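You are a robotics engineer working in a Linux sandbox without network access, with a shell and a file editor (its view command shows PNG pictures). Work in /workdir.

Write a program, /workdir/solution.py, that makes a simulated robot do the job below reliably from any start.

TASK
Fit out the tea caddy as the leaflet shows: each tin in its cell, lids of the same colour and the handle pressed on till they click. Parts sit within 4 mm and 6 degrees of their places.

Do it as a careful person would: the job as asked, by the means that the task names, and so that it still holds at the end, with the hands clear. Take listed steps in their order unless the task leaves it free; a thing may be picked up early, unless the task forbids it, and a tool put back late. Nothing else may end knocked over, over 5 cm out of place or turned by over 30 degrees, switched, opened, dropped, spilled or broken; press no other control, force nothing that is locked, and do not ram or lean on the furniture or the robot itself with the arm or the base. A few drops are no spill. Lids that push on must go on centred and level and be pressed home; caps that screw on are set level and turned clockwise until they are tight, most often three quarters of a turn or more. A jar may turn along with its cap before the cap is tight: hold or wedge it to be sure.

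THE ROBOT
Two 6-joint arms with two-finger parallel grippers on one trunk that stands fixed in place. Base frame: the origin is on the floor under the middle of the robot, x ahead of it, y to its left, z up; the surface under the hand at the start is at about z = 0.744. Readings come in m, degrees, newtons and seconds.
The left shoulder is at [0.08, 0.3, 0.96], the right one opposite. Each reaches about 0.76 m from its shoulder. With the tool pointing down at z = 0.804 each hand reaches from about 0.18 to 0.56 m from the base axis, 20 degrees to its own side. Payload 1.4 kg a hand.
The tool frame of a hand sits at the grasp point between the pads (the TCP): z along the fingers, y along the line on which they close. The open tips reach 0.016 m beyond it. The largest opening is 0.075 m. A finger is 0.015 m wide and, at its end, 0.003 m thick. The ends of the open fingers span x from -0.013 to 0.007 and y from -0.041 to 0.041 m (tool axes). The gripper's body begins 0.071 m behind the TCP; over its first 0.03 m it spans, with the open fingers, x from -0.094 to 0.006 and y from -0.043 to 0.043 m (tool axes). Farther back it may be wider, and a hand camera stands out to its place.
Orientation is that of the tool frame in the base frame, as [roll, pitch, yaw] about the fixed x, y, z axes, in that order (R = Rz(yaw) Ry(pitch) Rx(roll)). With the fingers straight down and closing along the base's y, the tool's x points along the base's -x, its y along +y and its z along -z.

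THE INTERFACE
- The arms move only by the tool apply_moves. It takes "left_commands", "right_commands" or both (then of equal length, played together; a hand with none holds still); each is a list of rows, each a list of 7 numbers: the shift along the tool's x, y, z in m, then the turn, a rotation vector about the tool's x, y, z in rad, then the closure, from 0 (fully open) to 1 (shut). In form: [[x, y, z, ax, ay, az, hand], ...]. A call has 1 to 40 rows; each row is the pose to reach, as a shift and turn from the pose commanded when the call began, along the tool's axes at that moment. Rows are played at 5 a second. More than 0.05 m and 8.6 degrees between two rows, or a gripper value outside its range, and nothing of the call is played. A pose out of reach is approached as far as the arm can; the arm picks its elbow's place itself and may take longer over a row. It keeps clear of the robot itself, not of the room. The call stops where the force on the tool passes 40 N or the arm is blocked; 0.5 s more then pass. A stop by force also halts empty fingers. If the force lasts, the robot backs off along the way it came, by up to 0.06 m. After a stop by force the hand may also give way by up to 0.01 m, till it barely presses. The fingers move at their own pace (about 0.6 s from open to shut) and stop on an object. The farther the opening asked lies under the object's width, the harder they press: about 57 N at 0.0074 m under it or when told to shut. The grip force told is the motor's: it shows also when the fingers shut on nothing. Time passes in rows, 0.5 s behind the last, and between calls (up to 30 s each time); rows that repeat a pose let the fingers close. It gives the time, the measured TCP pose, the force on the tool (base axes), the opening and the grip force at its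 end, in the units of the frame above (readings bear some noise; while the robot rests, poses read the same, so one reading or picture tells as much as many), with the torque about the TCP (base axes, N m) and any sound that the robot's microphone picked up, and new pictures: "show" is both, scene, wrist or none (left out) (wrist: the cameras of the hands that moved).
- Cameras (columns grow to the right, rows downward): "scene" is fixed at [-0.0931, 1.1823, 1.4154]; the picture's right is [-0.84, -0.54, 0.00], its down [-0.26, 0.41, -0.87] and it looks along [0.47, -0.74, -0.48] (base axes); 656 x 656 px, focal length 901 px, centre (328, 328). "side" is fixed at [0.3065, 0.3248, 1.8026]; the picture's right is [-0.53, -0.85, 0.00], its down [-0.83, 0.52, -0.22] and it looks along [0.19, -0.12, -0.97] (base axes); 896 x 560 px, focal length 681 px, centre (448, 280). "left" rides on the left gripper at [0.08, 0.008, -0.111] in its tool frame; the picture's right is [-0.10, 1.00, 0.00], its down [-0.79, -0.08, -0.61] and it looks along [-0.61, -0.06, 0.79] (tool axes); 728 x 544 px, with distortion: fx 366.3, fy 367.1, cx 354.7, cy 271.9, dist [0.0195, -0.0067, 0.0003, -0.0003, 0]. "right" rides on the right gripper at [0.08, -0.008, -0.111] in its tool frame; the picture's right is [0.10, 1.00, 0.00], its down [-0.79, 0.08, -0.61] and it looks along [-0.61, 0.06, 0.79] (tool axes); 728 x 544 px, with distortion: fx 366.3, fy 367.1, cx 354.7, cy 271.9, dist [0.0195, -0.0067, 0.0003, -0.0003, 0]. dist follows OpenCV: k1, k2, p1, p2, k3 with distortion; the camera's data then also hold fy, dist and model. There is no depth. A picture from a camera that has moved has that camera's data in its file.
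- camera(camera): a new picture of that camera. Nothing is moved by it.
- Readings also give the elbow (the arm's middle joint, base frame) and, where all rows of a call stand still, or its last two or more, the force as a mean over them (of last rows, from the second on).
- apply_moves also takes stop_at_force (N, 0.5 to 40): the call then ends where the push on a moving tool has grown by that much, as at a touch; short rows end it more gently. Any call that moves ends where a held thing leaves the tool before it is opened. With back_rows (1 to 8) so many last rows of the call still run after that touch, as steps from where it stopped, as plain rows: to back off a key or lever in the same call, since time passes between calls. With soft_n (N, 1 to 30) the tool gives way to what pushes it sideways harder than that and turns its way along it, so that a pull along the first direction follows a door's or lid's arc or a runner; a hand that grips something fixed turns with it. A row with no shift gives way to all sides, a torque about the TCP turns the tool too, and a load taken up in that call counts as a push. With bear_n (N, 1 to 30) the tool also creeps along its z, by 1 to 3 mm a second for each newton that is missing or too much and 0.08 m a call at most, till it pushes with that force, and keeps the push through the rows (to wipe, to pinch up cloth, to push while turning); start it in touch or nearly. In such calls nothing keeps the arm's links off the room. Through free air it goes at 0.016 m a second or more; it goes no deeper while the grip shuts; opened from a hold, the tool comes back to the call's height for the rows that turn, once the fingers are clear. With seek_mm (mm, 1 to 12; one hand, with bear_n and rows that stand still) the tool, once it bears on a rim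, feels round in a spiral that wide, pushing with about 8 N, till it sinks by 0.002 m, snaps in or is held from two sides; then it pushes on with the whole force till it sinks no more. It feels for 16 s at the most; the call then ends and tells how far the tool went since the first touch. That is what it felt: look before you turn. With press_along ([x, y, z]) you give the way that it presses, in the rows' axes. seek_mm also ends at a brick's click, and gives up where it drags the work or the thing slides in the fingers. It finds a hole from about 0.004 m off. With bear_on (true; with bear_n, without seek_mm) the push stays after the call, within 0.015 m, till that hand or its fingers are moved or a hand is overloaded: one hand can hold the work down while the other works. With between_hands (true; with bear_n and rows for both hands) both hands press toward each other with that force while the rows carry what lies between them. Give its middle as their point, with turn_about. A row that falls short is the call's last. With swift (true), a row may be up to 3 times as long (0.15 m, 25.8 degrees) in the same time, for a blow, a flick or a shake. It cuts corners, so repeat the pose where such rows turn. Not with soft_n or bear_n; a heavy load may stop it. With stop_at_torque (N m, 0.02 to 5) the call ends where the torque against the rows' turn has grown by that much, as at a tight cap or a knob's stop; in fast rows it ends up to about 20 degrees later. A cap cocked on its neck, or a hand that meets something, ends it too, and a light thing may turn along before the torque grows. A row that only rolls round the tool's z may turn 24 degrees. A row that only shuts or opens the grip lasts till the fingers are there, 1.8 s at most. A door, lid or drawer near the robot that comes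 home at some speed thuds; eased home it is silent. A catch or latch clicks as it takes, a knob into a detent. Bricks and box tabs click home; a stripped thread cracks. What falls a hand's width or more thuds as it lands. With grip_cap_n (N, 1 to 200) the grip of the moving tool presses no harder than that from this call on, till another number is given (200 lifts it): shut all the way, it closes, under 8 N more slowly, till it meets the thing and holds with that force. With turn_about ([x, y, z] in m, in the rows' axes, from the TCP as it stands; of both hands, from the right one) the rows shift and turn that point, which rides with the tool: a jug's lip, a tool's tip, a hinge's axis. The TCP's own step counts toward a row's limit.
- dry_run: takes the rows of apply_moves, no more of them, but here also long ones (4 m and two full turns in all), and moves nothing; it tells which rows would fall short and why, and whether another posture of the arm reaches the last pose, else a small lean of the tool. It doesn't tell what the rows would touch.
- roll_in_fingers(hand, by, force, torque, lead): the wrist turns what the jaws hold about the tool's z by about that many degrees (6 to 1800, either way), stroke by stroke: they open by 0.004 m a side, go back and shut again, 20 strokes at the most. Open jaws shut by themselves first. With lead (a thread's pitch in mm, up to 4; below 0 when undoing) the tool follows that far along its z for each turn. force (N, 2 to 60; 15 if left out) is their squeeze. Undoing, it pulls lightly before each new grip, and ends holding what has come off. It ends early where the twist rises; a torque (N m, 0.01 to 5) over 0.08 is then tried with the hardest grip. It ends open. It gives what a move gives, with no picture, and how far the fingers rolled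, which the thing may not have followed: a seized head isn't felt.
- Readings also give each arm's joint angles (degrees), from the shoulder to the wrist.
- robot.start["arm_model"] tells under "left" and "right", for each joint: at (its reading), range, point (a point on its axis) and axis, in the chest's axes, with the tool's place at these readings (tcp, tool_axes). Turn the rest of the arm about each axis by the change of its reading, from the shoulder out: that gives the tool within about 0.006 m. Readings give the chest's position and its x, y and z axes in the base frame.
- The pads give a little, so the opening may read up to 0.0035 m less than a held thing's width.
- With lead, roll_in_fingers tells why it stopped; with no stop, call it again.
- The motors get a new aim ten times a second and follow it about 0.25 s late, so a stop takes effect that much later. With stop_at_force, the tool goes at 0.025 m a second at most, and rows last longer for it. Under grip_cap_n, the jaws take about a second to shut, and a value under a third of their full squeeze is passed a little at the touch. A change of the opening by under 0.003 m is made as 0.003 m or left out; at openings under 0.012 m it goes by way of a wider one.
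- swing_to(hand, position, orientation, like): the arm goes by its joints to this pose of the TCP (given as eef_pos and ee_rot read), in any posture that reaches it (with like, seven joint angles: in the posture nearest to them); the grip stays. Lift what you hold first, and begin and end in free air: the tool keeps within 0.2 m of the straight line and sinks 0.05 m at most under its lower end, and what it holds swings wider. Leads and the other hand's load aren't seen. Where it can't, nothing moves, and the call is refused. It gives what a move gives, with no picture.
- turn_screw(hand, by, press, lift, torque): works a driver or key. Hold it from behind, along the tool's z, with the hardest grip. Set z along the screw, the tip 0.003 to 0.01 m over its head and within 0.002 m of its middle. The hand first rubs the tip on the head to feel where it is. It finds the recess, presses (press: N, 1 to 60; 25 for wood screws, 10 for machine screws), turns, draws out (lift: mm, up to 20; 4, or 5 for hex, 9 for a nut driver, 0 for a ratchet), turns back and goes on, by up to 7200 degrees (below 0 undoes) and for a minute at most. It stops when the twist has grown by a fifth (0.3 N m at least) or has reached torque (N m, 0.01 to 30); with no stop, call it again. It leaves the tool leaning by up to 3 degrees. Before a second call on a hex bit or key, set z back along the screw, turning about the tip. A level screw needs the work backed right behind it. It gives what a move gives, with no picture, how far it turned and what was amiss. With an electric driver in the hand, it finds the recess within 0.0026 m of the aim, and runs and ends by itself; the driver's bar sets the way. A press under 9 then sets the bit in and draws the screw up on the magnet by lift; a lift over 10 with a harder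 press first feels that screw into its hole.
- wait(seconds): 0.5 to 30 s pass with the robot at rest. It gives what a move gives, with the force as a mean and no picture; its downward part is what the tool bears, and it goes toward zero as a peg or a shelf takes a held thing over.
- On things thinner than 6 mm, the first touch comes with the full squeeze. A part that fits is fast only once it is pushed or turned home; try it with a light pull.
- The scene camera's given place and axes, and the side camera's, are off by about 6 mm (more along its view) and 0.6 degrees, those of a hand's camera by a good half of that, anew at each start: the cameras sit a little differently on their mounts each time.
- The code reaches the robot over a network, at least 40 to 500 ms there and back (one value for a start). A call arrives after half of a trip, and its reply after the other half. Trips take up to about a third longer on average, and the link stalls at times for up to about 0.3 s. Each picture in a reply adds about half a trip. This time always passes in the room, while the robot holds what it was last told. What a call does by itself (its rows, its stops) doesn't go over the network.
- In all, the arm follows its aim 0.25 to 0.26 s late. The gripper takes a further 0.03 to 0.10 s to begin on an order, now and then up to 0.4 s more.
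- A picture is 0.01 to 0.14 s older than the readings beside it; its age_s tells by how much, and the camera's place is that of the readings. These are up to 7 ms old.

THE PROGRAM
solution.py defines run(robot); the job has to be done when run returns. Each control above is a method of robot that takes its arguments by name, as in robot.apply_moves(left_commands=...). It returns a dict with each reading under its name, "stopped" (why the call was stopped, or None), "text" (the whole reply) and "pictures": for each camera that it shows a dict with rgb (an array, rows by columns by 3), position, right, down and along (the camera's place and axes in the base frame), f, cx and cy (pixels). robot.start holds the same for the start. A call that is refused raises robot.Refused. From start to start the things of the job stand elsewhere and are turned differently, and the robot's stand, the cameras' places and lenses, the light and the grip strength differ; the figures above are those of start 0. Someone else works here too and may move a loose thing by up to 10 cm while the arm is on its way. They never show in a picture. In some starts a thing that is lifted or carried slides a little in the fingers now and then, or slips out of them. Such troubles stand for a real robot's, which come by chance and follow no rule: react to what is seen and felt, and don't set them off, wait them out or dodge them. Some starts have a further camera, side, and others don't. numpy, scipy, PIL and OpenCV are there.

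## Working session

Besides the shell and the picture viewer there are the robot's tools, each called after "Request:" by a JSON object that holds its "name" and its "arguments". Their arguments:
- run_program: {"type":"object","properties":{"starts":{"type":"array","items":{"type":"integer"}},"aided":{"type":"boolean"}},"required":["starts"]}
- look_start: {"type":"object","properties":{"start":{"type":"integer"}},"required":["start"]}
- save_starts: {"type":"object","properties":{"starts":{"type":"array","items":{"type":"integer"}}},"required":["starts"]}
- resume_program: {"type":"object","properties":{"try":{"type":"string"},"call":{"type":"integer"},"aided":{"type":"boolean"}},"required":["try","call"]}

Start 0 reads:
time_s: 0.0
left_eef_pos: [0.3259, 0.3039, 1.0067]
left_ee_rot: [179.4, 0.1, 178.7]
left_contact_force: [0.9, -0.5, -0.4]
left_torque: [0.02, -0.01, -0.03]
left_width: 0.0751
left_grasp_force: 0.1
left_joint angles: [-0.2, 8.4, 0.0, 89.5, 82.0, 90.6, -1.5]
left_elbow: [0.119, 0.3, 1.2211]
right_eef_pos: [0.2686, -0.043, 0.9678]
right_ee_rot: [-179.8, 0.4, -178.7]
right_contact_force: [-0.7, -0.5, -1.0]
right_torque: [-0.01, -0.02, -0.01]
right_width: 0.0751
right_grasp_force: 0.1
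right_joint angles: [45.8, 19.5, 0.0, 84.3, 76.0, 90.4, 44.5]
right_elbow: [0.1348, -0.222, 1.2089]
chest position: [-0.0001, 0.0, 0.9601]
chest axes: [[1.0, 0.0, 0.0], [0.0, 1.0, 0.0], [0.0, 0.0, 1.0]]
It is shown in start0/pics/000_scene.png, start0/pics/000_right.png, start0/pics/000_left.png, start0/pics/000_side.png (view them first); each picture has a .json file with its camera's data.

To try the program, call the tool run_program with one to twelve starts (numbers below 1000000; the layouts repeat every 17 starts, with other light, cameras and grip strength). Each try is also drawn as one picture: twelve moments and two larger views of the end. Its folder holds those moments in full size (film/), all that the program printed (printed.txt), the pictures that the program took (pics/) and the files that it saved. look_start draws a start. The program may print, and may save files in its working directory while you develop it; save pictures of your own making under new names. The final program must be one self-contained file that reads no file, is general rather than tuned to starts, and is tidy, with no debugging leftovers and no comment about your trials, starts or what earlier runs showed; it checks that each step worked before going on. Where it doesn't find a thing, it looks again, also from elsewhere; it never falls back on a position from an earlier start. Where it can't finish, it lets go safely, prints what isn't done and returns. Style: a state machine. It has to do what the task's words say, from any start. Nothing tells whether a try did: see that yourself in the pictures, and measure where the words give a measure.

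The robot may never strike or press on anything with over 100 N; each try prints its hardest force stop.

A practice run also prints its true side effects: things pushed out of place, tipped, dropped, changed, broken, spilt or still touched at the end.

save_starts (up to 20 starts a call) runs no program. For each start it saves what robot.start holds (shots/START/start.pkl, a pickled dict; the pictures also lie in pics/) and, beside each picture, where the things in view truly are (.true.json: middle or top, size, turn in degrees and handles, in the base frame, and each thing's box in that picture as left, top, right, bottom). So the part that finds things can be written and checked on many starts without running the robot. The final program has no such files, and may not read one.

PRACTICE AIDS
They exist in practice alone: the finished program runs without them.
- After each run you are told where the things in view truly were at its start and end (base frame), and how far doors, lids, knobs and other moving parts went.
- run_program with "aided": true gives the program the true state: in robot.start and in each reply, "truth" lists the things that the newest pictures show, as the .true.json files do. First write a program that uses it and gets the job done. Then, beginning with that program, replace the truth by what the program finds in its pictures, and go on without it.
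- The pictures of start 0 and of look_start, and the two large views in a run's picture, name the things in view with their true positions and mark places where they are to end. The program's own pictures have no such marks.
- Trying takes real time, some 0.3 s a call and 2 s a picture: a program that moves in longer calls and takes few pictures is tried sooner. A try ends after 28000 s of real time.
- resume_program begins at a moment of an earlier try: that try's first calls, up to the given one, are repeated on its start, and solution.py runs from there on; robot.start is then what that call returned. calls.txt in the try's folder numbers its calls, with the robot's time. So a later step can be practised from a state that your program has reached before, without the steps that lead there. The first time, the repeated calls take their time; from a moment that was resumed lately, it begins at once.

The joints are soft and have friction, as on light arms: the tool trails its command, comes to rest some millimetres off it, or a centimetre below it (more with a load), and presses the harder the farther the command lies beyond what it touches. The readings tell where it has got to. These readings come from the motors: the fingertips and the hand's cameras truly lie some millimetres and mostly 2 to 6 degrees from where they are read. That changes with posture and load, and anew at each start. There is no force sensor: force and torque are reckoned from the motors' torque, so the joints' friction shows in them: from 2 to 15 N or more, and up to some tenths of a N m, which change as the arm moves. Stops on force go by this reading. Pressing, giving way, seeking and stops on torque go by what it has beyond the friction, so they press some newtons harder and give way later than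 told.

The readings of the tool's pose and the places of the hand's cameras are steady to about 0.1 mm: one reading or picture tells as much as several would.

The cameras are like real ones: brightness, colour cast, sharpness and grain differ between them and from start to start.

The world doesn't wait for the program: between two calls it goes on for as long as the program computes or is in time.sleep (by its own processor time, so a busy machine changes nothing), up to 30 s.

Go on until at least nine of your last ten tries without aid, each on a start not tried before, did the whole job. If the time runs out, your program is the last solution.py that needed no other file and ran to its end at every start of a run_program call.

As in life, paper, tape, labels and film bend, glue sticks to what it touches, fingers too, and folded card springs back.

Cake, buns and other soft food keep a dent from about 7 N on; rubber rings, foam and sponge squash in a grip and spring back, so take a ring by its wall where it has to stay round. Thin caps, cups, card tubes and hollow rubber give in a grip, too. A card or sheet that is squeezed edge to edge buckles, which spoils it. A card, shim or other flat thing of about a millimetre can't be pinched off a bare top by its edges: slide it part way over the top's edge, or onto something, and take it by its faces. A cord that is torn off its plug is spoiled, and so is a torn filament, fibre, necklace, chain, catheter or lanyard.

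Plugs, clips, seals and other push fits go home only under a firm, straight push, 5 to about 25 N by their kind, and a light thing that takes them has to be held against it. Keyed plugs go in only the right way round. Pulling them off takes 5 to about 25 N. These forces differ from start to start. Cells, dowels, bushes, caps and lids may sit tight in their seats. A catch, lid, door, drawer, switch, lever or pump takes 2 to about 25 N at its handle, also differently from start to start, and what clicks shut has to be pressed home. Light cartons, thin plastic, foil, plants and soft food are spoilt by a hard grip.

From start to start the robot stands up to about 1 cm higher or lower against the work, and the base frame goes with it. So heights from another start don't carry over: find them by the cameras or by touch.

```bash
cd /workdir && ls -laR . | head -50 && cat start0/pics/*.json; nproc; free -g; python3 -c "import cv2, numpy, scipy; print(cv2.__version__, numpy.__version__, scipy.__version__)"
```

```text
.:
total 16
drwxr-xr-x  4 agent agent 4096 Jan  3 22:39 .
drwxr-xr-x 22 root  root  4096 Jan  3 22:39 ..
drwxr-xr-x  2 agent agent 4096 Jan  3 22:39 pics
drwxr-xr-x  3 agent agent 4096 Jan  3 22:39 start0

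./pics:
total 8
drwxr-xr-x 2 agent agent 4096 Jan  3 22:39 .
drwxr-xr-x 4 agent agent 4096 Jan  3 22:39 ..

./start0:
total 12
drwxr-xr-x 3 agent agent 4096 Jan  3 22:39 .
drwxr-xr-x 4 agent agent 4096 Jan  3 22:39 ..
drwxr-xr-x 2 agent agent 4096 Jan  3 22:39 pics

./start0/pics:
total 2292
drwxr-xr-x 2 agent agent   4096 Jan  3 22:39 .
drwxr-xr-x 3 agent agent   4096 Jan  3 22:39 ..
-rw-r--r-- 1 agent agent    276 Jan  1  1970 000_left.json
-rw-r--r-- 1 agent agent 501730 Jan  1  1970 000_left.png
-rw-r--r-- 1 agent agent    278 Jan  1  1970 000_right.json
-rw-r--r-- 1 agent agent 525226 Jan  1  1970 000_right.png
-rw-r--r-- 1 agent agent    198 Jan  1  1970 000_scene.json
-rw-r--r-- 1 agent agent 617993 Jan  1  1970 000_scene.png
-rw-r--r-- 1 agent agent    199 Jan  1  1970 000_side.json
-rw-r--r-- 1 agent agent 670281 Jan  1  1970 000_side.png
{"position": [0.2453, 0.312, 1.1164], "right": [0.1216, 0.9926, 0.0113], "down": [0.7845, -0.103, 0.6115], "along": [0.6081, -0.0656, -0.7911], "f": 366.3, "cx": 354.7, "cy": 271.9, "fy": 367.1, "dist": [0.0195, -0.0067, 0.0003, -0.0003, 0], "model": "radial", "age_s": 0.041}{"position": [0.1867, -0.0515, 1.0777], "right": [-0.1189, 0.9929, -0.0029], "down": [0.7815, 0.0954, 0.6166], "along": [0.6125, 0.071, -0.7873], "f": 366.3, "cx": 354.7, "cy": 271.9, "fy": 367.1, "dist": [0.0195, -0.0067, 0.0003, -0.0003, 0], "model": "radial", "age_s": 0.031}{"position": [-0.0931, 1.1823, 1.4154], "right": [-0.8437, -0.5368, 0.0], "down": [-0.26, 0.4087, -0.8748], "along": [0.4696, -0.7381, -0.4844], "f": 901.2, "cx": 328.0, "cy": 328.0, "age_s": 0.084}{"position": [0.3065, 0.3248, 1.8026], "right": [-0.5307, -0.8476, 0.0], "down": [-0.8263, 0.5174, -0.2226], "along": [0.1886, -0.1181, -0.9749], "f": 680.8, "cx": 448.0, "cy": 280.0, "age_s":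 0.057}2
               total        used        free      shared  buff/cache   available
Mem:               3           0           3           0           0           3
Swap:              0           0           0
4.12.0 2.3.5 1.16.1
```

View /workdir/start0/pics/000_scene.png

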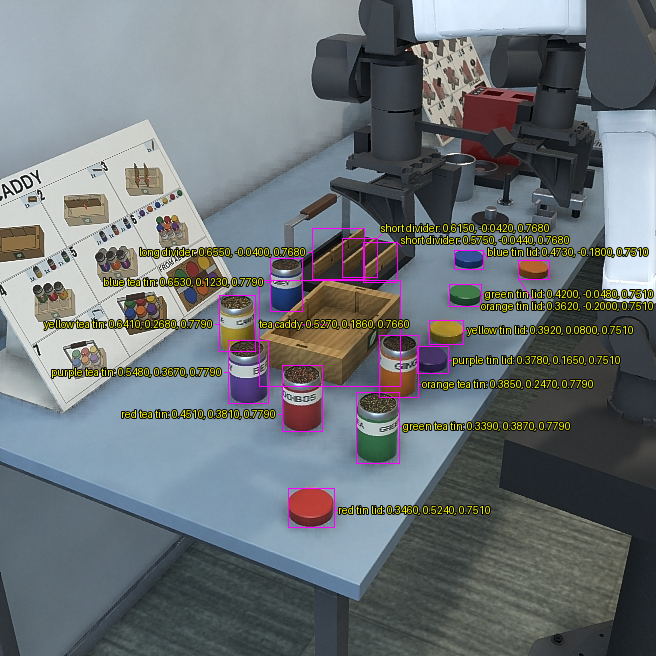

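View /workdir/start0/pics/000_right.png

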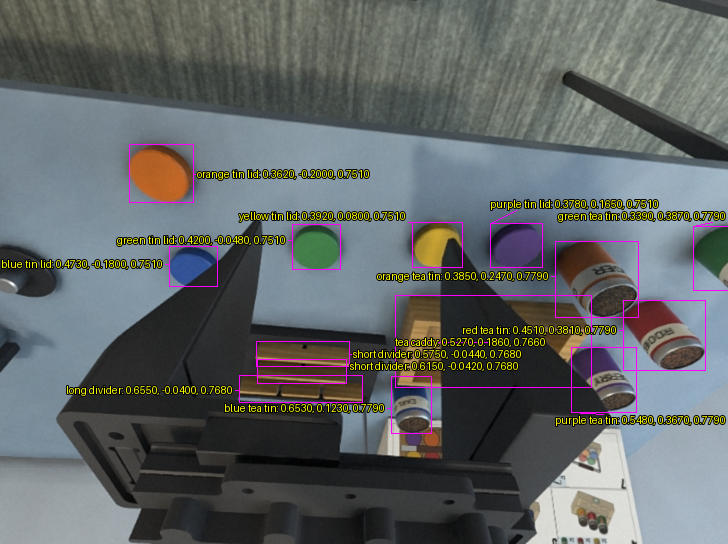

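View /workdir/start0/pics/000_left.png

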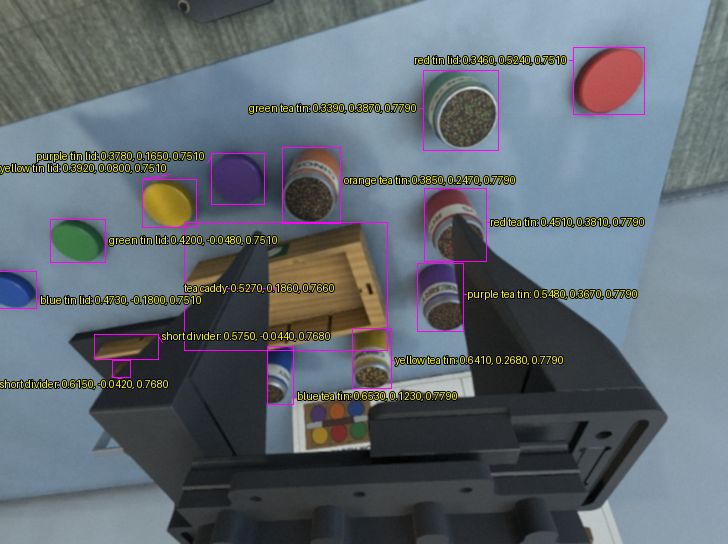

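View /workdir/start0/pics/000_side.png

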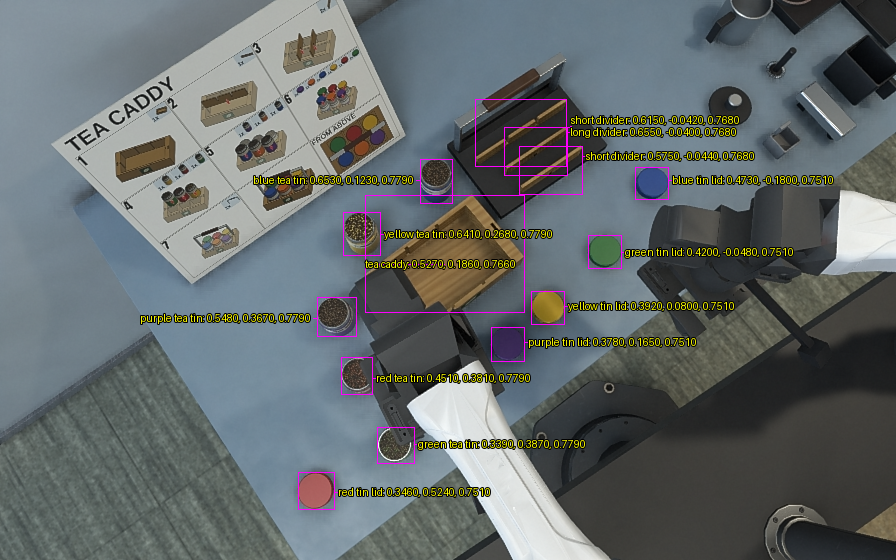

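Request:
{"name": "save_starts", "arguments": {"starts": [0,1,2,3,4,5,6,7,8,9,10,11,12,13,14,15,16]}}

```text
shots/0: start.pkl, pics/000_scene.true.json, pics/000_right.true.json, pics/000_left.true.json, pics/000_side.true.json
shots/1: start.pkl, pics/000_scene.true.json, pics/000_right.true.json, pics/000_left.true.json, pics/000_side.true.json
shots/2: start.pkl, pics/000_scene.true.json, pics/000_right.true.json, pics/000_left.true.json, pics/000_side.true.json
shots/3: start.pkl, pics/000_scene.true.json, pics/000_right.true.json, pics/000_left.true.json, pics/000_side.true.json
shots/4: start.pkl, pics/000_scene.true.json, pics/000_right.true.json, pics/000_left.true.json, pics/000_side.true.json
shots/5: start.pkl, pics/000_scene.true.json, pics/000_right.true.json, pics/000_left.true.json, pics/000_side.true.json
shots/6: start.pkl, pics/000_scene.true.json, pics/000_right.true.json, pics/000_left.true.json, pics/000_side.true.json
shots/7: start.pkl, pics/000_scene.true.json, pics/000_right.true.json, pics/000_left.true.json, pics/000_side.true.json
shots/8: start.pkl, pics/000_scene.true.json, pics/000_right.true.json, pics/000_left.true.json, pics/000_side.true.json
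shots/9: start.pkl, pics/000_scene.true.json, pics/000_right.true.json, pics/000_left.true.json, pics/000_side.true.json
shots/10: start.pkl, pics/000_scene.true.json, pics/000_right.true.json, pics/000_left.true.json, pics/000_side.true.json
shots/11: start.pkl, pics/000_scene.true.json, pics/000_right.true.json, pics/000_left.true.json, pics/000_side.true.json
shots/12: start.pkl, pics/000_scene.true.json, pics/000_right.true.json, pics/000_left.true.json, pics/000_side.true.json
shots/13: start.pkl, pics/000_scene.true.json, pics/000_right.true.json, pics/000_left.true.json, pics/000_side.true.json
shots/14: start.pkl, pics/000_scene.true.json, pics/000_right.true.json, pics/000_left.true.json, pics/000_side.true.json
shots/15: start.pkl, pics/000_scene.true.json, pics/000_right.true.json, pics/000_left.true.json, pics/000_side.true.json
shots/16: start.pkl, pics/000_scene.true.json, pics/000_right.true.json, pics/000_left.true.json, pics/000_side.true.json
```

```bash
cd /workdir && ls shots/0 shots/0/pics; cat shots/0/pics/000_side.true.json; echo; cat shots/0/pics/000_scene.true.json | head -c 1500; python3 -c "
import pickle
s=pickle.load(open('shots/0/start.pkl','rb'))
for k,v in s.items():
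    if k=='pictures':
        for c,p in v.items(): print(c,{a:(b if a!='rgb' else b.shape) for a,b in p.items()})
    else: print(k,repr(v))
"
```

```text
shots/0:
pics
start.pkl

shots/0/pics:
000_left.json
000_left.png
000_left.true.json
000_right.json
000_right.png
000_right.true.json
000_scene.json
000_scene.png
000_scene.true.json
000_side.json
000_side.png
000_side.true.json
{"time_s": 0.0, "things": [{"name": "tea caddy", "centre": [0.527, 0.186, 0.766], "size": [0.21, 0.129, 0.044], "yaw": -84.0, "tilt": 0, "foot_top_z": [0.744, 0.788], "box": [365, 195, 524, 312]}, {"name": "long divider", "centre": [0.655, -0.04, 0.768], "size": [0.178, 0.005, 0.038], "yaw": -87.0, "tilt": 0, "foot_top_z": [0.749, 0.787], "box": [475, 99, 566, 166]}, {"name": "short divider", "centre": [0.575, -0.044, 0.768], "size": [0.119, 0.005, 0.038], "yaw": -87.0, "tilt": 0, "foot_top_z": [0.749, 0.787], "box": [519, 146, 582, 194]}, {"name": "short divider", "centre": [0.615, -0.042, 0.768], "size": [0.119, 0.005, 0.038], "yaw": -87.0, "tilt": 0, "foot_top_z": [0.749, 0.787], "box": [504, 127, 567, 175]}, {"name": "green tea tin", "centre": [0.339, 0.387, 0.779], "size": [0.05, 0.05, 0.071], "yaw": -168.0, "tilt": 0, "foot_top_z": [0.744, 0.815], "box": [377, 427, 414, 463]}, {"name": "red tea tin", "centre": [0.451, 0.381, 0.779], "size": [0.05, 0.05, 0.071], "yaw": 99.0, "tilt": 0, "foot_top_z": [0.744, 0.815], "box": [341, 357, 372, 394]}, {"name": "yellow tea tin", "centre": [0.641, 0.268, 0.779], "size": [0.05, 0.05, 0.071], "yaw": -166.0, "tilt": 0, "foot_top_z": [0.744, 0.815], "box": [343, 212, 380, 255]}, {"name": "blue tea tin", "centre": [0.653, 0.123, 0.779], "size": [0.05, 0.05, 0.071], "yaw": 71.0, "tilt": 0, "foot_top_z": [0.744, 0.815], "box": [420, 159, 452, 203]}, {"name":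 "orange tea tin", "centre": [0.385, 0.247, 0.779], "size": [0.05, 0.05, 0.071], "yaw": 168.0, "tilt": 0, "foot_top_z": [0.744, 0.815]}, {"name": "purple tea tin", "centre": [0.548, 0.367, 0.779], "size": [0.05, 0.05, 0.071], "yaw": 20.0, "tilt": 0, "foot_top_z": [0.744, 0.815], "box": [317, 297, 356, 336]}, {"name": "green tin lid", "centre": [0.42, -0.048, 0.751], "size": [0.052, 0.052, 0.014], "yaw": 166.0, "tilt": 0, "foot_top_z": [0.744, 0.758], "box": [588, 235, 621, 268]}, {"name": "red tin lid", "centre": [0.346, 0.524, 0.751], "size": [0.052, 0.052, 0.014], "yaw": -77.0, "tilt": 0, "foot_top_z": [0.744, 0.758], "box": [298, 472, 334, 509]}, {"name": "yellow tin lid", "centre": [0.392, 0.08, 0.751], "size": [0.052, 0.052, 0.014], "yaw": 52.0, "tilt": 0, "foot_top_z": [0.744, 0.758], "box": [531, 291, 564, 324]}, {"name": "blue tin lid", "centre": [0.473, -0.18, 0.751], "size": [0.052, 0.052, 0.014], "yaw": 81.0, "tilt": 0, "foot_top_z": [0.744, 0.758], "box": [635, 167, 668, 199]}, {"name": "orange tin lid", "centre": [0.362, -0.2, 0.751], "size": [0.052, 0.052, 0.014], "yaw": 71.0, "tilt": 0, "foot_top_z": [0.744, 0.758]}, {"name": "purple tin lid", "centre": [0.378, 0.165, 0.751], "size": [0.052, 0.052, 0.014], "yaw": 25.0, "tilt": 0, "foot_top_z": [0.744, 0.758], "box": [491, 327, 524, 361]}]}
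{"time_s": 0.0, "things": [{"name": "tea caddy", "centre": [0.527, 0.186, 0.766], "size": [0.21, 0.129, 0.044], "yaw": -84.0, "tilt": 0, "foot_top_z": [0.744, 0.788], "box": [259, 280, 400, 386]}, {"name": "long divider", "centre": [0.655, -0.04, 0.768], "size": [0.178, 0.005, 0.038], "yaw": -87.0, "tilt": 0, "foot_top_z": [0.749, 0.787], "box": [312, 228, 364, 279]}, {"name": "short divider", "centre": [0.575, -0.044, 0.768], "size": [0.119, 0.005, 0.038], "yaw": -87.0, "tilt": 0, "foot_top_z": [0.749, 0.787], "box": [363, 242, 397, 282]}, {"name": "short divider", "centre": [0.615, -0.042, 0.768], "size": [0.119, 0.005, 0.038], "yaw": -87.0, "tilt": 0, "foot_top_z": [0.749, 0.787], "box": [342, 238, 377, 277]}, {"name": "green tea tin", "centre": [0.339, 0.387, 0.779], "size": [0.05, 0.05, 0.071], "yaw": -168.0, "tilt": 0, "foot_top_z": [0.744, 0.815], "box": [356, 392, 399, 463]}, {"name": "red tea tin", "centre": [0.451, 0.381, 0.779], "size": [0.05, 0.05, 0.071], "yaw": 99.0, "tilt": 0, "foot_top_z": [0.744, 0.815], "box": [282, 365, 322, 431]}, {"name": "yellow tea tin", "centre": [0.641, 0.268, 0.779], "size": [0.05, 0.05, 0.071], "yaw": -166.0, "tilt": 0, "foot_top_z": [0.744, 0.815], "box": [219, 295, 255, 351]}, {"name": "blue tea tin", "centre": [0.653, 0.123, 0.779], "size": [0.05, 0.05, 0.071], "yaw": 71.0, "tilt": 0, "foot_top_z": [0.744, 0.815], "box": [270, 258, 302, 311]}, {"name": "orange tea tin", "centre": [0.385, 0.247, 0.779], "size": [0.05, 0.05, 0.071]stopped None
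text 'time_s: 0.0\nleft_eef_pos: [0.3259, 0.3039, 1.0067]\nleft_ee_rot: [179.4, 0.1, 178.7]\nleft_contact_force: [0.9, -0.5, -0.4]\nleft_torque: [0.02, -0.01, -0.03]\nleft_width: 0.0751\nleft_grasp_force: 0.1\nleft_joint angles: [-0.2, 8.4, 0.0, 89.5, 82.0, 90.6, -1.5]\nleft_elbow: [0.119, 0.3, 1.2211]\nright_eef_pos: [0.2686, -0.043, 0.9678]\nright_ee_rot: [-179.8, 0.4, -178.7]\nright_contact_force: [-0.7, -0.5, -1.0]\nright_torque: [-0.01, -0.02, -0.01]\nright_width: 0.0751\nright_grasp_force: 0.1\nright_joint angles: [45.8, 19.5, 0.0, 84.3, 76.0, 90.4, 44.5]\nright_elbow: [0.1348, -0.222, 1.2089]\nchest position: [-0.0001, 0.0, 0.9601]\nchest axes: [[1.0, 0.0, 0.0], [0.0, 1.0, 0.0], [0.0, 0.0, 1.0]]'
time_s 0.0
left_eef_pos [0.3259, 0.3039, 1.0067]
left_ee_rot [179.4, 0.1, 178.7]
left_contact_force [0.9, -0.5, -0.4]
left_torque [0.02, -0.01, -0.03]
left_width 0.0751
left_grasp_force 0.1
left_joint angles [-0.2, 8.4, 0.0, 89.5, 82.0, 90.6, -1.5]
left_elbow [0.119, 0.3, 1.2211]
right_eef_pos [0.2686, -0.043, 0.9678]
right_ee_rot [-179.8, 0.4, -178.7]
right_contact_force [-0.7, -0.5, -1.0]
right_torque [-0.01, -0.02, -0.01]
right_width 0.0751
right_grasp_force 0.1
right_joint angles [45.8, 19.5, 0.0, 84.3, 76.0, 90.4, 44.5]
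right_elbow [0.1348, -0.222, 1.2089]
chest position [-0.0001, 0.0, 0.9601]
chest axes [[1.0, 0.0, 0.0], [0.0, 1.0, 0.0], [0.0, 0.0, 1.0]]
scene {'position': array([-0.0931,  1.1823,  1.4154]), 'right': array([-0.8437, -0.5368,  0.    ]), 'down': array([-0.26  ,  0.4087, -0.8748]), 'along': array([ 0.4696, -0.7381, -0.4844]), 'f': 901.2, 'cx': 328.0, 'cy': 328.0, 'age_s': 0.084, 'rgb': (656, 656, 3)}
right {'position': array([ 0.1867, -0.0515,  1.0777]), 'right': array([-0.1189,  0.9929, -0.0029]), 'down': array([0.7815, 0.0954, 0.6166]), 'along': array([ 0.6125,  0.071 , -0.7873]), 'f': 366.3, 'cx': 354.7, 'cy': 271.9, 'fy': 367.1, 'dist': array([ 0.0195, -0.0067,  0.0003, -0.0003,  0.    ]), 'model': 'radial', 'age_s': 0.031, 'rgb': (544, 728, 3)}
left {'position': array([0.2453, 0.312 , 1.1164]), 'right': array([0.1216, 0.9926, 0.0113]), 'down': array([ 0.7845, -0.103 ,  0.6115]), 'along': array([ 0.6081, -0.0656, -0.7911]), 'f': 366.3, 'cx': 354.7, 'cy': 271.9, 'fy': 367.1, 'dist': array([ 0.0195, -0.0067,  0.0003, -0.0003,  0.    ]), 'model': 'radial', 'age_s': 0.041, 'rgb': (544, 728, 3)}
side {'position': array([0.3065, 0.3248, 1.8026]), 'right': array([-0.5307, -0.8476,  0.    ]), 'down': array([-0.8263,  0.5174, -0.2226]), 'along': array([ 0.1886, -0.1181, -0.9749]), 'f': 680.8, 'cx': 448.0, 'cy': 280.0, 'age_s': 0.057, 'rgb': (560, 896, 3)}
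arm_model {'left': {'at': [-0.22, 8.42, 0.0, 89.46, 82.04, 90.57, -1.54], 'range': [[-148.0, 173.0], [-88.0, 118.0], [0.0, 0.0], [2.0, 175.0], [-88.0, 88.0], [2.0, 178.0], [-118.0, 118.0]], 'point': [[0.06, 0.3, -0.0409], [0.08, 0.3001, 0.0], [0.08, 0.3001, 0.0], [0.1187, 0.3002, 0.2612], [0.3696, 0.3012, 0.287], [0.4092, 0.3013, 0.213], [0.3697, 0.3015, 0.1777]], 'axis': [[0.0, 0.0, -1.0], [-0.0038, 1.0, 0.0], [0.0, 0.0, 0.0], [-0.0038, 1.0, 0.0], [-0.0038, 1.0, 0.0], [1.0, 0.0038, 0.0014], [-0.0014, -0.01, 1.0]], 'slides': [False, False, False, False, False, False, False], 'tcp': [0.3259, 0.3039, 0.0466], 'tool_axes': [[-0.9997, 0.0231, -0.0011], [0.0231, 0.9997, 0.01], [0.0014, 0.01, -1.0]]}, 'right': {'at': [45.8, 19.54, 0.0, 84.31, 76.02, 90.42, 44.52], 'range': [[-148.0, 173.0], [-88.0, 118.0], [0.0, 0.0], [2.0, 175.0], [-88.0, 88.0], [2.0, 178.0], [-118.0, 118.0]], 'point': [[0.06, -0.3, -0.0409], [0.0739, -0.2856, 0.0], [0.0739, -0.2856, 0.0], [0.1355, -0.2223, 0.2488], [0.3113, -0.0415, 0.2484], [0.339, -0.0131, 0.1745], [0.3117, -0.0415, 0.1391]], 'axis': [[0.0, 0.0, 1.0], [-0.717, 0.6971, 0.0], [0.0, 0.0, 0.0], [-0.717, 0.6971, 0.0], [-0.717, 0.6971, 0.0], [-0.6971, -0.717, -0.0023], [0.0068, -0.0034, -1.0]], 'slides': [False, False, False, False, False, False, False], 'tcp': [0.2686, -0.0429, 0.0078], 'tool_axes': [[-0.9997, -0.0224, -0.0067], [-0.0223, 0.9997, -0.0036], [0.0068, -0.0034, -1.0]]}}
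```

```bash
cd /workdir && cat > /tmp/a.py <<'E'
import pickle, json, glob, numpy as np, cv2
for i in range(17):
    s=pickle.load(open(f'shots/{i}/start.pkl','rb'))
    th={}
    for f in glob.glob(f'shots/{i}/pics/*.true.json'):
        for t in json.load(open(f))['things']:
            th[(t['name'],tuple(t['centre']))]=t
    print('=====',i, list(s['pictures']), s['left_eef_pos'], s['right_eef_pos'], s['left_ee_rot'], s['right_ee_rot'])
    for c in ('scene','side'):
        if c in s['pictures']:
            p=s['pictures'][c]; print('  ',c,p['position'],p['along'],p['f'],p['rgb'].shape)
    p=s['pictures']['left']; print('   left',p['f'],p['rgb'].shape,p['dist'])
    for k in sorted(th):
        t=th[k]; print('   ',t['name'],t['centre'],t['size'],t['yaw'],t['foot_top_z'], {a:b for a,b in t.items() if a not in ('name','centre','size','yaw','foot_top_z','box','tilt')} or '')
E
python3 /tmp/a.py > /tmp/a.txt; head -90 /tmp/a.txt; grep -E "=====|scene|side|left " /tmp/a.txt
```

```text
===== 0 ['scene', 'right', 'left', 'side'] [0.3259, 0.3039, 1.0067] [0.2686, -0.043, 0.9678] [179.4, 0.1, 178.7] [-179.8, 0.4, -178.7]
   scene [-0.0931  1.1823  1.4154] [ 0.4696 -0.7381 -0.4844] 901.2 (656, 656, 3)
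   side [0.3065 0.3248 1.8026] [ 0.1886 -0.1181 -0.9749] 680.8 (560, 896, 3)
   left 366.3 (544, 728, 3) [ 0.0195 -0.0067  0.0003 -0.0003  0.    ]
    blue tea tin [0.653, 0.123, 0.779] [0.05, 0.05, 0.071] 71.0 [0.744, 0.815] 
    blue tin lid [0.473, -0.18, 0.751] [0.052, 0.052, 0.014] 81.0 [0.744, 0.758] 
    green tea tin [0.339, 0.387, 0.779] [0.05, 0.05, 0.071] -168.0 [0.744, 0.815] 
    green tin lid [0.42, -0.048, 0.751] [0.052, 0.052, 0.014] 166.0 [0.744, 0.758] 
    long divider [0.655, -0.04, 0.768] [0.178, 0.005, 0.038] -87.0 [0.749, 0.787] 
    orange tea tin [0.385, 0.247, 0.779] [0.05, 0.05, 0.071] 168.0 [0.744, 0.815] 
    orange tin lid [0.362, -0.2, 0.751] [0.052, 0.052, 0.014] 71.0 [0.744, 0.758] 
    purple tea tin [0.548, 0.367, 0.779] [0.05, 0.05, 0.071] 20.0 [0.744, 0.815] 
    purple tin lid [0.378, 0.165, 0.751] [0.052, 0.052, 0.014] 25.0 [0.744, 0.758] 
    red tea tin [0.451, 0.381, 0.779] [0.05, 0.05, 0.071] 99.0 [0.744, 0.815] 
    red tin lid [0.346, 0.524, 0.751] [0.052, 0.052, 0.014] -77.0 [0.744, 0.758] 
    short divider [0.575, -0.044, 0.768] [0.119, 0.005, 0.038] -87.0 [0.749, 0.787] 
    short divider [0.615, -0.042, 0.768] [0.119, 0.005, 0.038] -87.0 [0.749, 0.787] 
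    tea caddy [0.527, 0.186, 0.766] [0.21, 0.129, 0.044] -84.0 [0.744, 0.788] 
    yellow tea tin [0.641, 0.268, 0.779] [0.05, 0.05, 0.071] -166.0 [0.744, 0.815] 
    yellow tin lid [0.392, 0.08, 0.751] [0.052, 0.052, 0.014] 52.0 [0.744, 0.758] 
===== 1 ['scene', 'right', 'left', 'side'] [0.299, 0.4685, 0.9624] [0.3167, -0.347, 0.9599] [179.7, -0.1, -179.1] [-179.8, -1.0, 179.2]
   scene [-0.11    1.0575  1.1417] [ 0.6702 -0.6669 -0.3257] 652.6 (656, 656, 3)
   side [ 0.2591 -0.1445  1.9081] [ 0.1132  0.2655 -0.9574] 451.1 (560, 896, 3)
   left 366.3 (544, 728, 3) [ 0.0195 -0.0067  0.0003 -0.0003  0.    ]
    blue tea tin [0.356, 0.303, 0.774] [0.05, 0.05, 0.071] -74.0 [0.739, 0.81] 
    blue tin lid [0.446, -0.042, 0.746] [0.052, 0.052, 0.014] -130.0 [0.739, 0.753] 
    green tea tin [0.687, 0.693, 0.774] [0.05, 0.05, 0.071] 151.0 [0.739, 0.81] 
    green tin lid [0.421, 0.233, 0.746] [0.052, 0.052, 0.014] 171.0 [0.739, 0.753] 
    long divider [0.614, 0.087, 0.763] [0.178, 0.005, 0.038] -63.0 [0.744, 0.782] 
    orange tea tin [0.522, 0.682, 0.774] [0.05, 0.05, 0.071] -119.0 [0.739, 0.81] 
    orange tin lid [0.389, 0.039, 0.746] [0.052, 0.052, 0.014] -29.0 [0.739, 0.753] 
    purple tea tin [0.649, 0.346, 0.774] [0.05, 0.05, 0.071] 38.0 [0.739, 0.81] 
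    purple tin lid [0.377, 0.538, 0.746] [0.052, 0.052, 0.014] 157.0 [0.739, 0.753] 
    red tea tin [0.286, 0.635, 0.774] [0.05, 0.05, 0.071] 131.0 [0.739, 0.81] 
    red tin lid [0.387, 0.397, 0.746] [0.052, 0.052, 0.014] 24.0 [0.739, 0.753] 
    short divider [0.543, 0.052, 0.763] [0.119, 0.005, 0.038] -63.0 [0.744, 0.782] 
    short divider [0.579, 0.069, 0.763] [0.119, 0.005, 0.038] -63.0 [0.744, 0.782] 
    tea caddy [0.525, 0.358, 0.761] [0.21, 0.129, 0.044] -81.0 [0.739, 0.783] 
    yellow tea tin [0.534, 0.543, 0.774] [0.05, 0.05, 0.071] 60.0 [0.739, 0.81] 
    yellow tin lid [0.37, 0.144, 0.746] [0.052, 0.052, 0.014] 17.0 [0.739, 0.753] 
===== 2 ['scene', 'right', 'left', 'side'] [0.2525, 0.4784, 1.0237] [0.27, -0.4471, 0.9731] [179.0, -0.3, -179.3] [-179.8, -1.1, 179.3]
   scene [ 0.2814 -0.913   1.0793] [ 0.3701  0.8942 -0.2518] 792.9 (656, 656, 3)
   side [0.2757 0.3196 1.8609] [ 0.2802 -0.2636 -0.9231] 638.0 (560, 896, 3)
   left 366.3 (544, 728, 3) [ 0.0195 -0.0067  0.0003 -0.0003  0.    ]
    blue tea tin [0.433, 0.282, 0.783] [0.05, 0.05, 0.071] 109.0 [0.747, 0.818] 
    blue tin lid [0.532, -0.413, 0.754] [0.052, 0.052, 0.014] -179.0 [0.747, 0.761] 
    green tea tin [0.528, 0.336, 0.783] [0.05, 0.05, 0.071] -81.0 [0.747, 0.818] 
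    green tin lid [0.472, -0.113, 0.754] [0.052, 0.052, 0.014] 1.0 [0.747, 0.761] 
    long divider [0.779, -0.236, 0.771] [0.178, 0.005, 0.038] -68.0 [0.752, 0.79] 
    orange tea tin [0.512, 0.1, 0.783] [0.05, 0.05, 0.071] 161.0 [0.747, 0.818] 
    orange tin lid [0.608, -0.297, 0.754] [0.052, 0.052, 0.014] -4.0 [0.747, 0.761] 
    purple tea tin [0.606, 0.398, 0.783] [0.05, 0.05, 0.071] -33.0 [0.747, 0.818] 
    purple tin lid [0.631, 0.155, 0.754] [0.052, 0.052, 0.014] 20.0 [0.747, 0.761] 
    red tea tin [0.664, 0.277, 0.783] [0.05, 0.05, 0.071] 118.0 [0.747, 0.818] 
    red tin lid [0.378, 0.198, 0.754] [0.052, 0.052, 0.014] 15.0 [0.747, 0.761] 
    short divider [0.704, -0.266, 0.771] [0.119, 0.005, 0.038] -68.0 [0.752, 0.79] 
    short divider [0.742, -0.251, 0.771] [0.119, 0.005, 0.038] -68.0 [0.752, 0.79] 
    tea caddy [0.624, -0.019, 0.769] [0.21, 0.129, 0.044] 22.0 [0.747, 0.791] 
    yellow tea tin [0.469, 0.184, 0.783] [0.05, 0.05, 0.071] 83.0 [0.747, 0.818] 
    yellow tin lid [0.599, -0.166, 0.754] [0.052, 0.052, 0.014] -79.0 [0.747, 0.761] 
===== 3 ['scene', 'right', 'left', 'side'] [0.3355, 0.207, 0.9656] [0.2826, -0.4302, 0.9621] [-179.4, -0.1, 179.4] [179.9, -0.9, 179.2]
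   scene [0.0842 1.2552 1.1382] [ 0.3634 -0.9061 -0.2166] 901.2 (656, 656, 3)
   side [0.284  0.2376 1.8424] [ 0.145  -0.1768 -0.9735] 727.4 (560, 896, 3)
   left 366.3 (544, 728, 3) [ 0.0195 -0.0067  0.0003 -0.0003  0.    ]
    blue tea tin [0.499, 0.198, 0.771] [0.05, 0.05, 0.071] 4.0 [0.736, 0.807] 
    blue tin lid [0.51, -0.362, 0.743] [0.052, 0.052, 0.014] -70.0 [0.736, 0.75] 
    green tea tin [0.48, 0.32, 0.771] [0.05, 0.05, 0.071] -39.0 [0.736, 0.807] 
    green tin lid [0.377, -0.116, 0.743] [0.052, 0.052, 0.014] 79.0 [0.736, 0.75] 
    long divider [0.567, -0.155, 0.76] [0.178, 0.005, 0.038] -67.0 [0.741, 0.779] 
    orange tea tin [0.658, 0.423, 0.771] [0.05, 0.05, 0.071] 90.0 [0.736, 0.807] 
    orange tin lid [0.406, -0.313, 0.743] [0.052, 0.052, 0.014] 77.0 [0.736, 0.75] 
    purple tea tin [0.562, 0.354, 0.771] [0.05, 0.05, 0.071] 120.0 [0.736, 0.807] 
    purple tin lid [0.408, 0.089, 0.743] [0.052, 0.052, 0.014] -73.0 [0.736, 0.75] 
    red tea tin [0.647, 0.189, 0.771] [0.05, 0.05, 0.071] -82.0 [0.736, 0.807] 
    red tin lid [0.443, 0.417, 0.743] [0.052, 0.052, 0.014] -6.0 [0.736, 0.75] 
    short divider [0.493, -0.186, 0.76] [0.119, 0.005, 0.038] -67.0 [0.741, 0.779] 
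    short divider [0.53, -0.17, 0.76] [0.119, 0.005, 0.038] -67.0 [0.741, 0.779] 
    tea caddy [0.598, 0.065, 0.758] [0.21, 0.129, 0.044] 6.0 [0.736, 0.78] 
    yellow tea tin [0.391, 0.314, 0.771] [0.05, 0.05, 0.071] 159.0 [0.736, 0.807] 
    yellow tin lid [0.39, -0.217, 0.743] [0.052, 0.052, 0.014] -23.0 [0.736, 0.75] 
===== 4 ['scene', 'right', 'left', 'side'] [0.2977, 0.2604, 0.9633] [0.3082, -0.3714, 0.9613] [179.5, -0.1, 179.5] [-179.7, -1.4, 179.4]
   scene [0.057  0.9092 1.1517] [ 0.4355 -0.8097 -0.3933] 660.0 (656, 656, 3)
   side [0.2038 0.2908 1.802 ] [ 0.2243 -0.1636 -0.9607] 568.4 (560, 896, 3)
   left 366.3 (544, 728, 3) [ 0.0195 -0.0067  0.0003 -0.0003  0.    ]
    blue tea tin [0.559, 0.297, 0.775] [0.05, 0.05, 0.071] 87.0 [0.74, 0.811] 
    blue tin lid [0.337, -0.114, 0.747] [0.052, 0.052, 0.014] -34.0 [0.74, 0.754] 
    green tea tin [0.45, 0.468, 0.775] [0.05, 0.05, 0.071] 117.0 [0.74, 0.811] 
    green tin lid [0.623, 0.223, 0.747] [0.052, 0.052, 0.014] -57.0 [0.74, 0.754] 
    long divider [0.689, -0.091, 0.764] [0.178, 0.005, 0.038] -84.0 [0.745, 0.783] 
    orange tea tin [0.338, 0.374, 0.775] [0.05, 0.05, 0.071] -106.0 [0.74, 0.811] 
===== 0 ['scene', 'right', 'left', 'side'] [0.3259, 0.3039, 1.0067] [0.2686, -0.043, 0.9678] [179.4, 0.1, 178.7] [-179.8, 0.4, -178.7]
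   scene [-0.0931  1.1823  1.4154] [ 0.4696 -0.7381 -0.4844] 901.2 (656, 656, 3)
   side [0.3065 0.3248 1.8026] [ 0.1886 -0.1181 -0.9749] 680.8 (560, 896, 3)
   left 366.3 (544, 728, 3) [ 0.0195 -0.0067  0.0003 -0.0003  0.    ]
===== 1 ['scene', 'right', 'left', 'side'] [0.299, 0.4685, 0.9624] [0.3167, -0.347, 0.9599] [179.7, -0.1, -179.1] [-179.8, -1.0, 179.2]
   scene [-0.11    1.0575  1.1417] [ 0.6702 -0.6669 -0.3257] 652.6 (656, 656, 3)
   side [ 0.2591 -0.1445  1.9081] [ 0.1132  0.2655 -0.9574] 451.1 (560, 896, 3)
   left 366.3 (544, 728, 3) [ 0.0195 -0.0067  0.0003 -0.0003  0.    ]
===== 2 ['scene', 'right', 'left', 'side'] [0.2525, 0.4784, 1.0237] [0.27, -0.4471, 0.9731] [179.0, -0.3, -179.3] [-179.8, -1.1, 179.3]
   scene [ 0.2814 -0.913   1.0793] [ 0.3701  0.8942 -0.2518] 792.9 (656, 656, 3)
   side [0.2757 0.3196 1.8609] [ 0.2802 -0.2636 -0.9231] 638.0 (560, 896, 3)
   left 366.3 (544, 728, 3) [ 0.0195 -0.0067  0.0003 -0.0003  0.    ]
===== 3 ['scene', 'right', 'left', 'side'] [0.3355, 0.207, 0.9656] [0.2826, -0.4302, 0.9621] [-179.4, -0.1, 179.4] [179.9, -0.9, 179.2]
   scene [0.0842 1.2552 1.1382] [ 0.3634 -0.9061 -0.2166] 901.2 (656, 656, 3)
   side [0.284  0.2376 1.8424] [ 0.145  -0.1768 -0.9735] 727.4 (560, 896, 3)
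   left 366.3 (544, 728, 3) [ 0.0195 -0.0067  0.0003 -0.0003  0.    ]
===== 4 ['scene', 'right', 'left', 'side'] [0.2977, 0.2604, 0.9633] [0.3082, -0.3714, 0.9613] [179.5, -0.1, 179.5] [-179.7, -1.4, 179.4]
   scene [0.057  0.9092 1.1517] [ 0.4355 -0.8097 -0.3933] 660.0 (656, 656, 3)
   side [0.2038 0.2908 1.802 ] [ 0.2243 -0.1636 -0.9607] 568.4 (560, 896, 3)
   left 366.3 (544, 728, 3) [ 0.0195 -0.0067  0.0003 -0.0003  0.    ]
===== 5 ['scene', 'right', 'left', 'side'] [0.3144, 0.1038, 0.9665] [0.2575, -0.4717, 1.0171] [-179.3, -0.3, 179.0] [-180.0, -0.2, 179.3]
   scene [ 0.3424 -1.6817  1.4061] [ 0.164   0.9315 -0.3247] 901.2 (656, 656, 3)
   side [0.1437 0.1634 2.1255] [ 0.2871 -0.2008 -0.9366] 769.3 (560, 896, 3)
   left 366.3 (544, 728, 3) [ 0.0195 -0.0067  0.0003 -0.0003  0.    ]
===== 6 ['scene', 'right', 'left', 'side'] [0.2747, 0.4477, 0.9684] [0.2517, -0.4774, 0.9677] [180.0, -0.9, -179.2] [-179.9, -0.2, 179.4]
   scene [0.3864 0.8882 1.2429] [ 0.2205 -0.8809 -0.4188] 885.9 (656, 656, 3)
   side [ 0.2176 -0.1011  1.8521] [ 0.1762  0.1082 -0.9784] 509.1 (560, 896, 3)
   left 366.3 (544, 728, 3) [ 0.0195 -0.0067  0.0003 -0.0003  0.    ]
===== 7 ['scene', 'right', 'left', 'side'] [0.3053, 0.1389, 0.9593] [0.2996, -0.1438, 0.9876] [179.5, 0.8, 179.2] [179.2, -0.5, -179.5]
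   scene [0.3585 0.86   1.1861] [ 0.1541 -0.8993 -0.4094] 658.0 (656, 656, 3)
   side [ 0.665  -0.0642  1.7908] [-0.2341  0.0727 -0.9695] 632.3 (560, 896, 3)
   left 366.3 (544, 728, 3) [ 0.0195 -0.0067  0.0003 -0.0003  0.    ]
===== 8 ['scene', 'right', 'left', 'side'] [0.2978, 0.1536, 0.9732] [0.3071, -0.1292, 0.973] [179.7, 0.4, 179.2] [-179.9, 0.1, -179.2]
   scene [0.2225 0.919  1.1131] [ 0.3024 -0.9095 -0.2851] 642.8 (656, 656, 3)
   side [ 0.739  -0.0111  1.7796] [-0.237   0.101  -0.9662] 766.4 (560, 896, 3)
   left 366.3 (544, 728, 3) [ 0.0195 -0.0067  0.0003 -0.0003  0.    ]
===== 9 ['scene', 'right', 'left', 'side'] [0.2816, 0.1834, 1.0235] [0.2946, -0.4115, 0.9679] [179.5, 0.4, 179.3] [-179.7, -0.9, 179.2]
   scene [0.1334 0.8536 1.312 ] [ 0.3752 -0.773  -0.5116] 585.5 (656, 656, 3)
   side [0.5194 0.095  1.8898] [-0.0599 -0.0566 -0.9966] 492.1 (560, 896, 3)
   left 366.3 (544, 728, 3) [ 0.0195 -0.0067  0.0003 -0.0003  0.    ]
===== 10 ['scene', 'right', 'left', 'side'] [0.3105, 0.2471, 0.9882] [0.2864, -0.428, 0.9659] [179.8, 0.3, 179.5] [-179.6, -1.5, 179.3]
   scene [0.0172 1.6363 1.1984] [ 0.3041 -0.9328 -0.1935] 901.2 (656, 656, 3)
   side [0.2787 0.1732 1.8463] [ 0.1775 -0.1426 -0.9737] 689.9 (560, 896, 3)
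   left 366.3 (544, 728, 3) [ 0.0195 -0.0067  0.0003 -0.0003  0.    ]
===== 11 ['scene', 'right', 'left', 'side'] [0.2699, 0.0408, 0.9607] [0.3182, -0.2338, 0.9576] [180.0, 0.7, 179.2] [179.7, 0.0, -179.7]
   scene [0.627  0.6565 1.2742] [-0.157  -0.8742 -0.4594] 642.1 (656, 656, 3)
   side [0.2951 0.099  1.8119] [ 0.165  -0.235  -0.9579] 769.3 (560, 896, 3)
   left 366.3 (544, 728, 3) [ 0.0195 -0.0067  0.0003 -0.0003  0.    ]
===== 12 ['scene', 'right', 'left', 'side'] [0.317, 0.2369, 0.9695] [0.2951, -0.41, 0.9696] [-179.9, 0.2, 179.7] [179.8, -0.5, 179.1]
   scene [0.1203 1.1893 1.2909] [ 0.3022 -0.8896 -0.3426] 851.0 (656, 656, 3)
   side [0.6332 0.0752 1.8397] [-0.1296 -0.0371 -0.9909] 583.9 (560, 896, 3)
   left 366.3 (544, 728, 3) [ 0.0195 -0.0067  0.0003 -0.0003  0.    ]
===== 13 ['scene', 'right', 'left', 'side'] [0.3371, 0.201, 0.9582] [0.287, -0.4204, 0.9571] [-179.2, -0.3, 179.4] [179.5, -1.0, 179.2]
   scene [-0.1171  1.1886  1.2446] [ 0.4974 -0.8064 -0.3199] 901.2 (656, 656, 3)
   side [0.2699 0.2393 1.8408] [ 0.162  -0.1444 -0.9762] 621.5 (560, 896, 3)
   left 366.3 (544, 728, 3) [ 0.0195 -0.0067  0.0003 -0.0003  0.    ]
===== 14 ['scene', 'right', 'left', 'side'] [0.2471, 0.478, 0.9601] [0.3197, -0.0941, 0.9625] [-179.7, -0.6, -179.4] [-179.8, 0.3, -179.1]
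   scene [0.7393 0.9412 1.0945] [-0.2902 -0.9222 -0.2557] 485.8 (656, 656, 3)
   side [0.342  0.4134 2.1507] [ 0.1477 -0.2608 -0.954 ] 769.3 (560, 896, 3)
   left 366.3 (544, 728, 3) [ 0.0195 -0.0067  0.0003 -0.0003  0.    ]
===== 15 ['scene', 'right', 'left', 'side'] [0.2314, 0.3223, 1.0242] [0.3165, -0.3464, 0.968] [179.3, -0.2, 179.4] [-179.9, -1.1, 179.2]
   scene [-0.1948  1.2487  1.3883] [ 0.5097 -0.7441 -0.4319] 895.8 (656, 656, 3)
   side [0.1199 0.3467 1.8578] [ 0.2418 -0.0539 -0.9688] 540.1 (560, 896, 3)
   left 366.3 (544, 728, 3) [ 0.0195 -0.0067  0.0003 -0.0003  0.    ]
===== 16 ['scene', 'right', 'left', 'side'] [0.2969, 0.156, 0.9732] [0.3158, -0.1092, 0.9738] [179.7, 0.2, 179.4] [-179.7, 0.5, -179.0]
   scene [0.1943 0.7955 1.2247] [ 0.4304 -0.8009 -0.4163] 683.2 (656, 656, 3)
   side [ 0.7755 -0.2032  1.8017] [-0.2663  0.2131 -0.94  ] 769.3 (560, 896, 3)
   left 366.3 (544, 728, 3) [ 0.0195 -0.0067  0.0003 -0.0003  0.    ]
```

```bash
cd /workdir && mkdir -p v && cat > /tmp/b.py <<'E'
import pickle, json, glob, numpy as np, cv2
def mont(ims,n,w,h):
    rows=[]
    ims=[im for im in ims]
    out=np.zeros((h*((len(ims)+n-1)//n),w*n,3),np.uint8)
    for k,im in enumerate(ims):
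        s=min(w/im.shape[1],h/im.shape[0]); im=cv2.resize(im,None,fx=s,fy=s,interpolation=cv2.INTER_AREA)[:h,:w]
        out[(k//n)*h:(k//n)*h+im.shape[0],(k%n)*w:(k%n)*w+im.shape[1]]=im
    return out
for c in ('scene','side'):
    ims=[]
    for i in range(17):
        s=pickle.load(open(f'shots/{i}/start.pkl','rb'))
        if c in s['pictures']:
            im=s['pictures'][c]['rgb'][:,:,::-1].copy()
            cv2.putText(im,str(i),(10,40),0,1.2,(0,255,255),2); ims.append(im)
    cv2.imwrite(f'v/{c}_a.png',mont(ims[:9],3,640,520))
    cv2.imwrite(f'v/{c}_b.png',mont(ims[9:],3,640,520))
E
python3 /tmp/b.py
```

```text
(no output)
```

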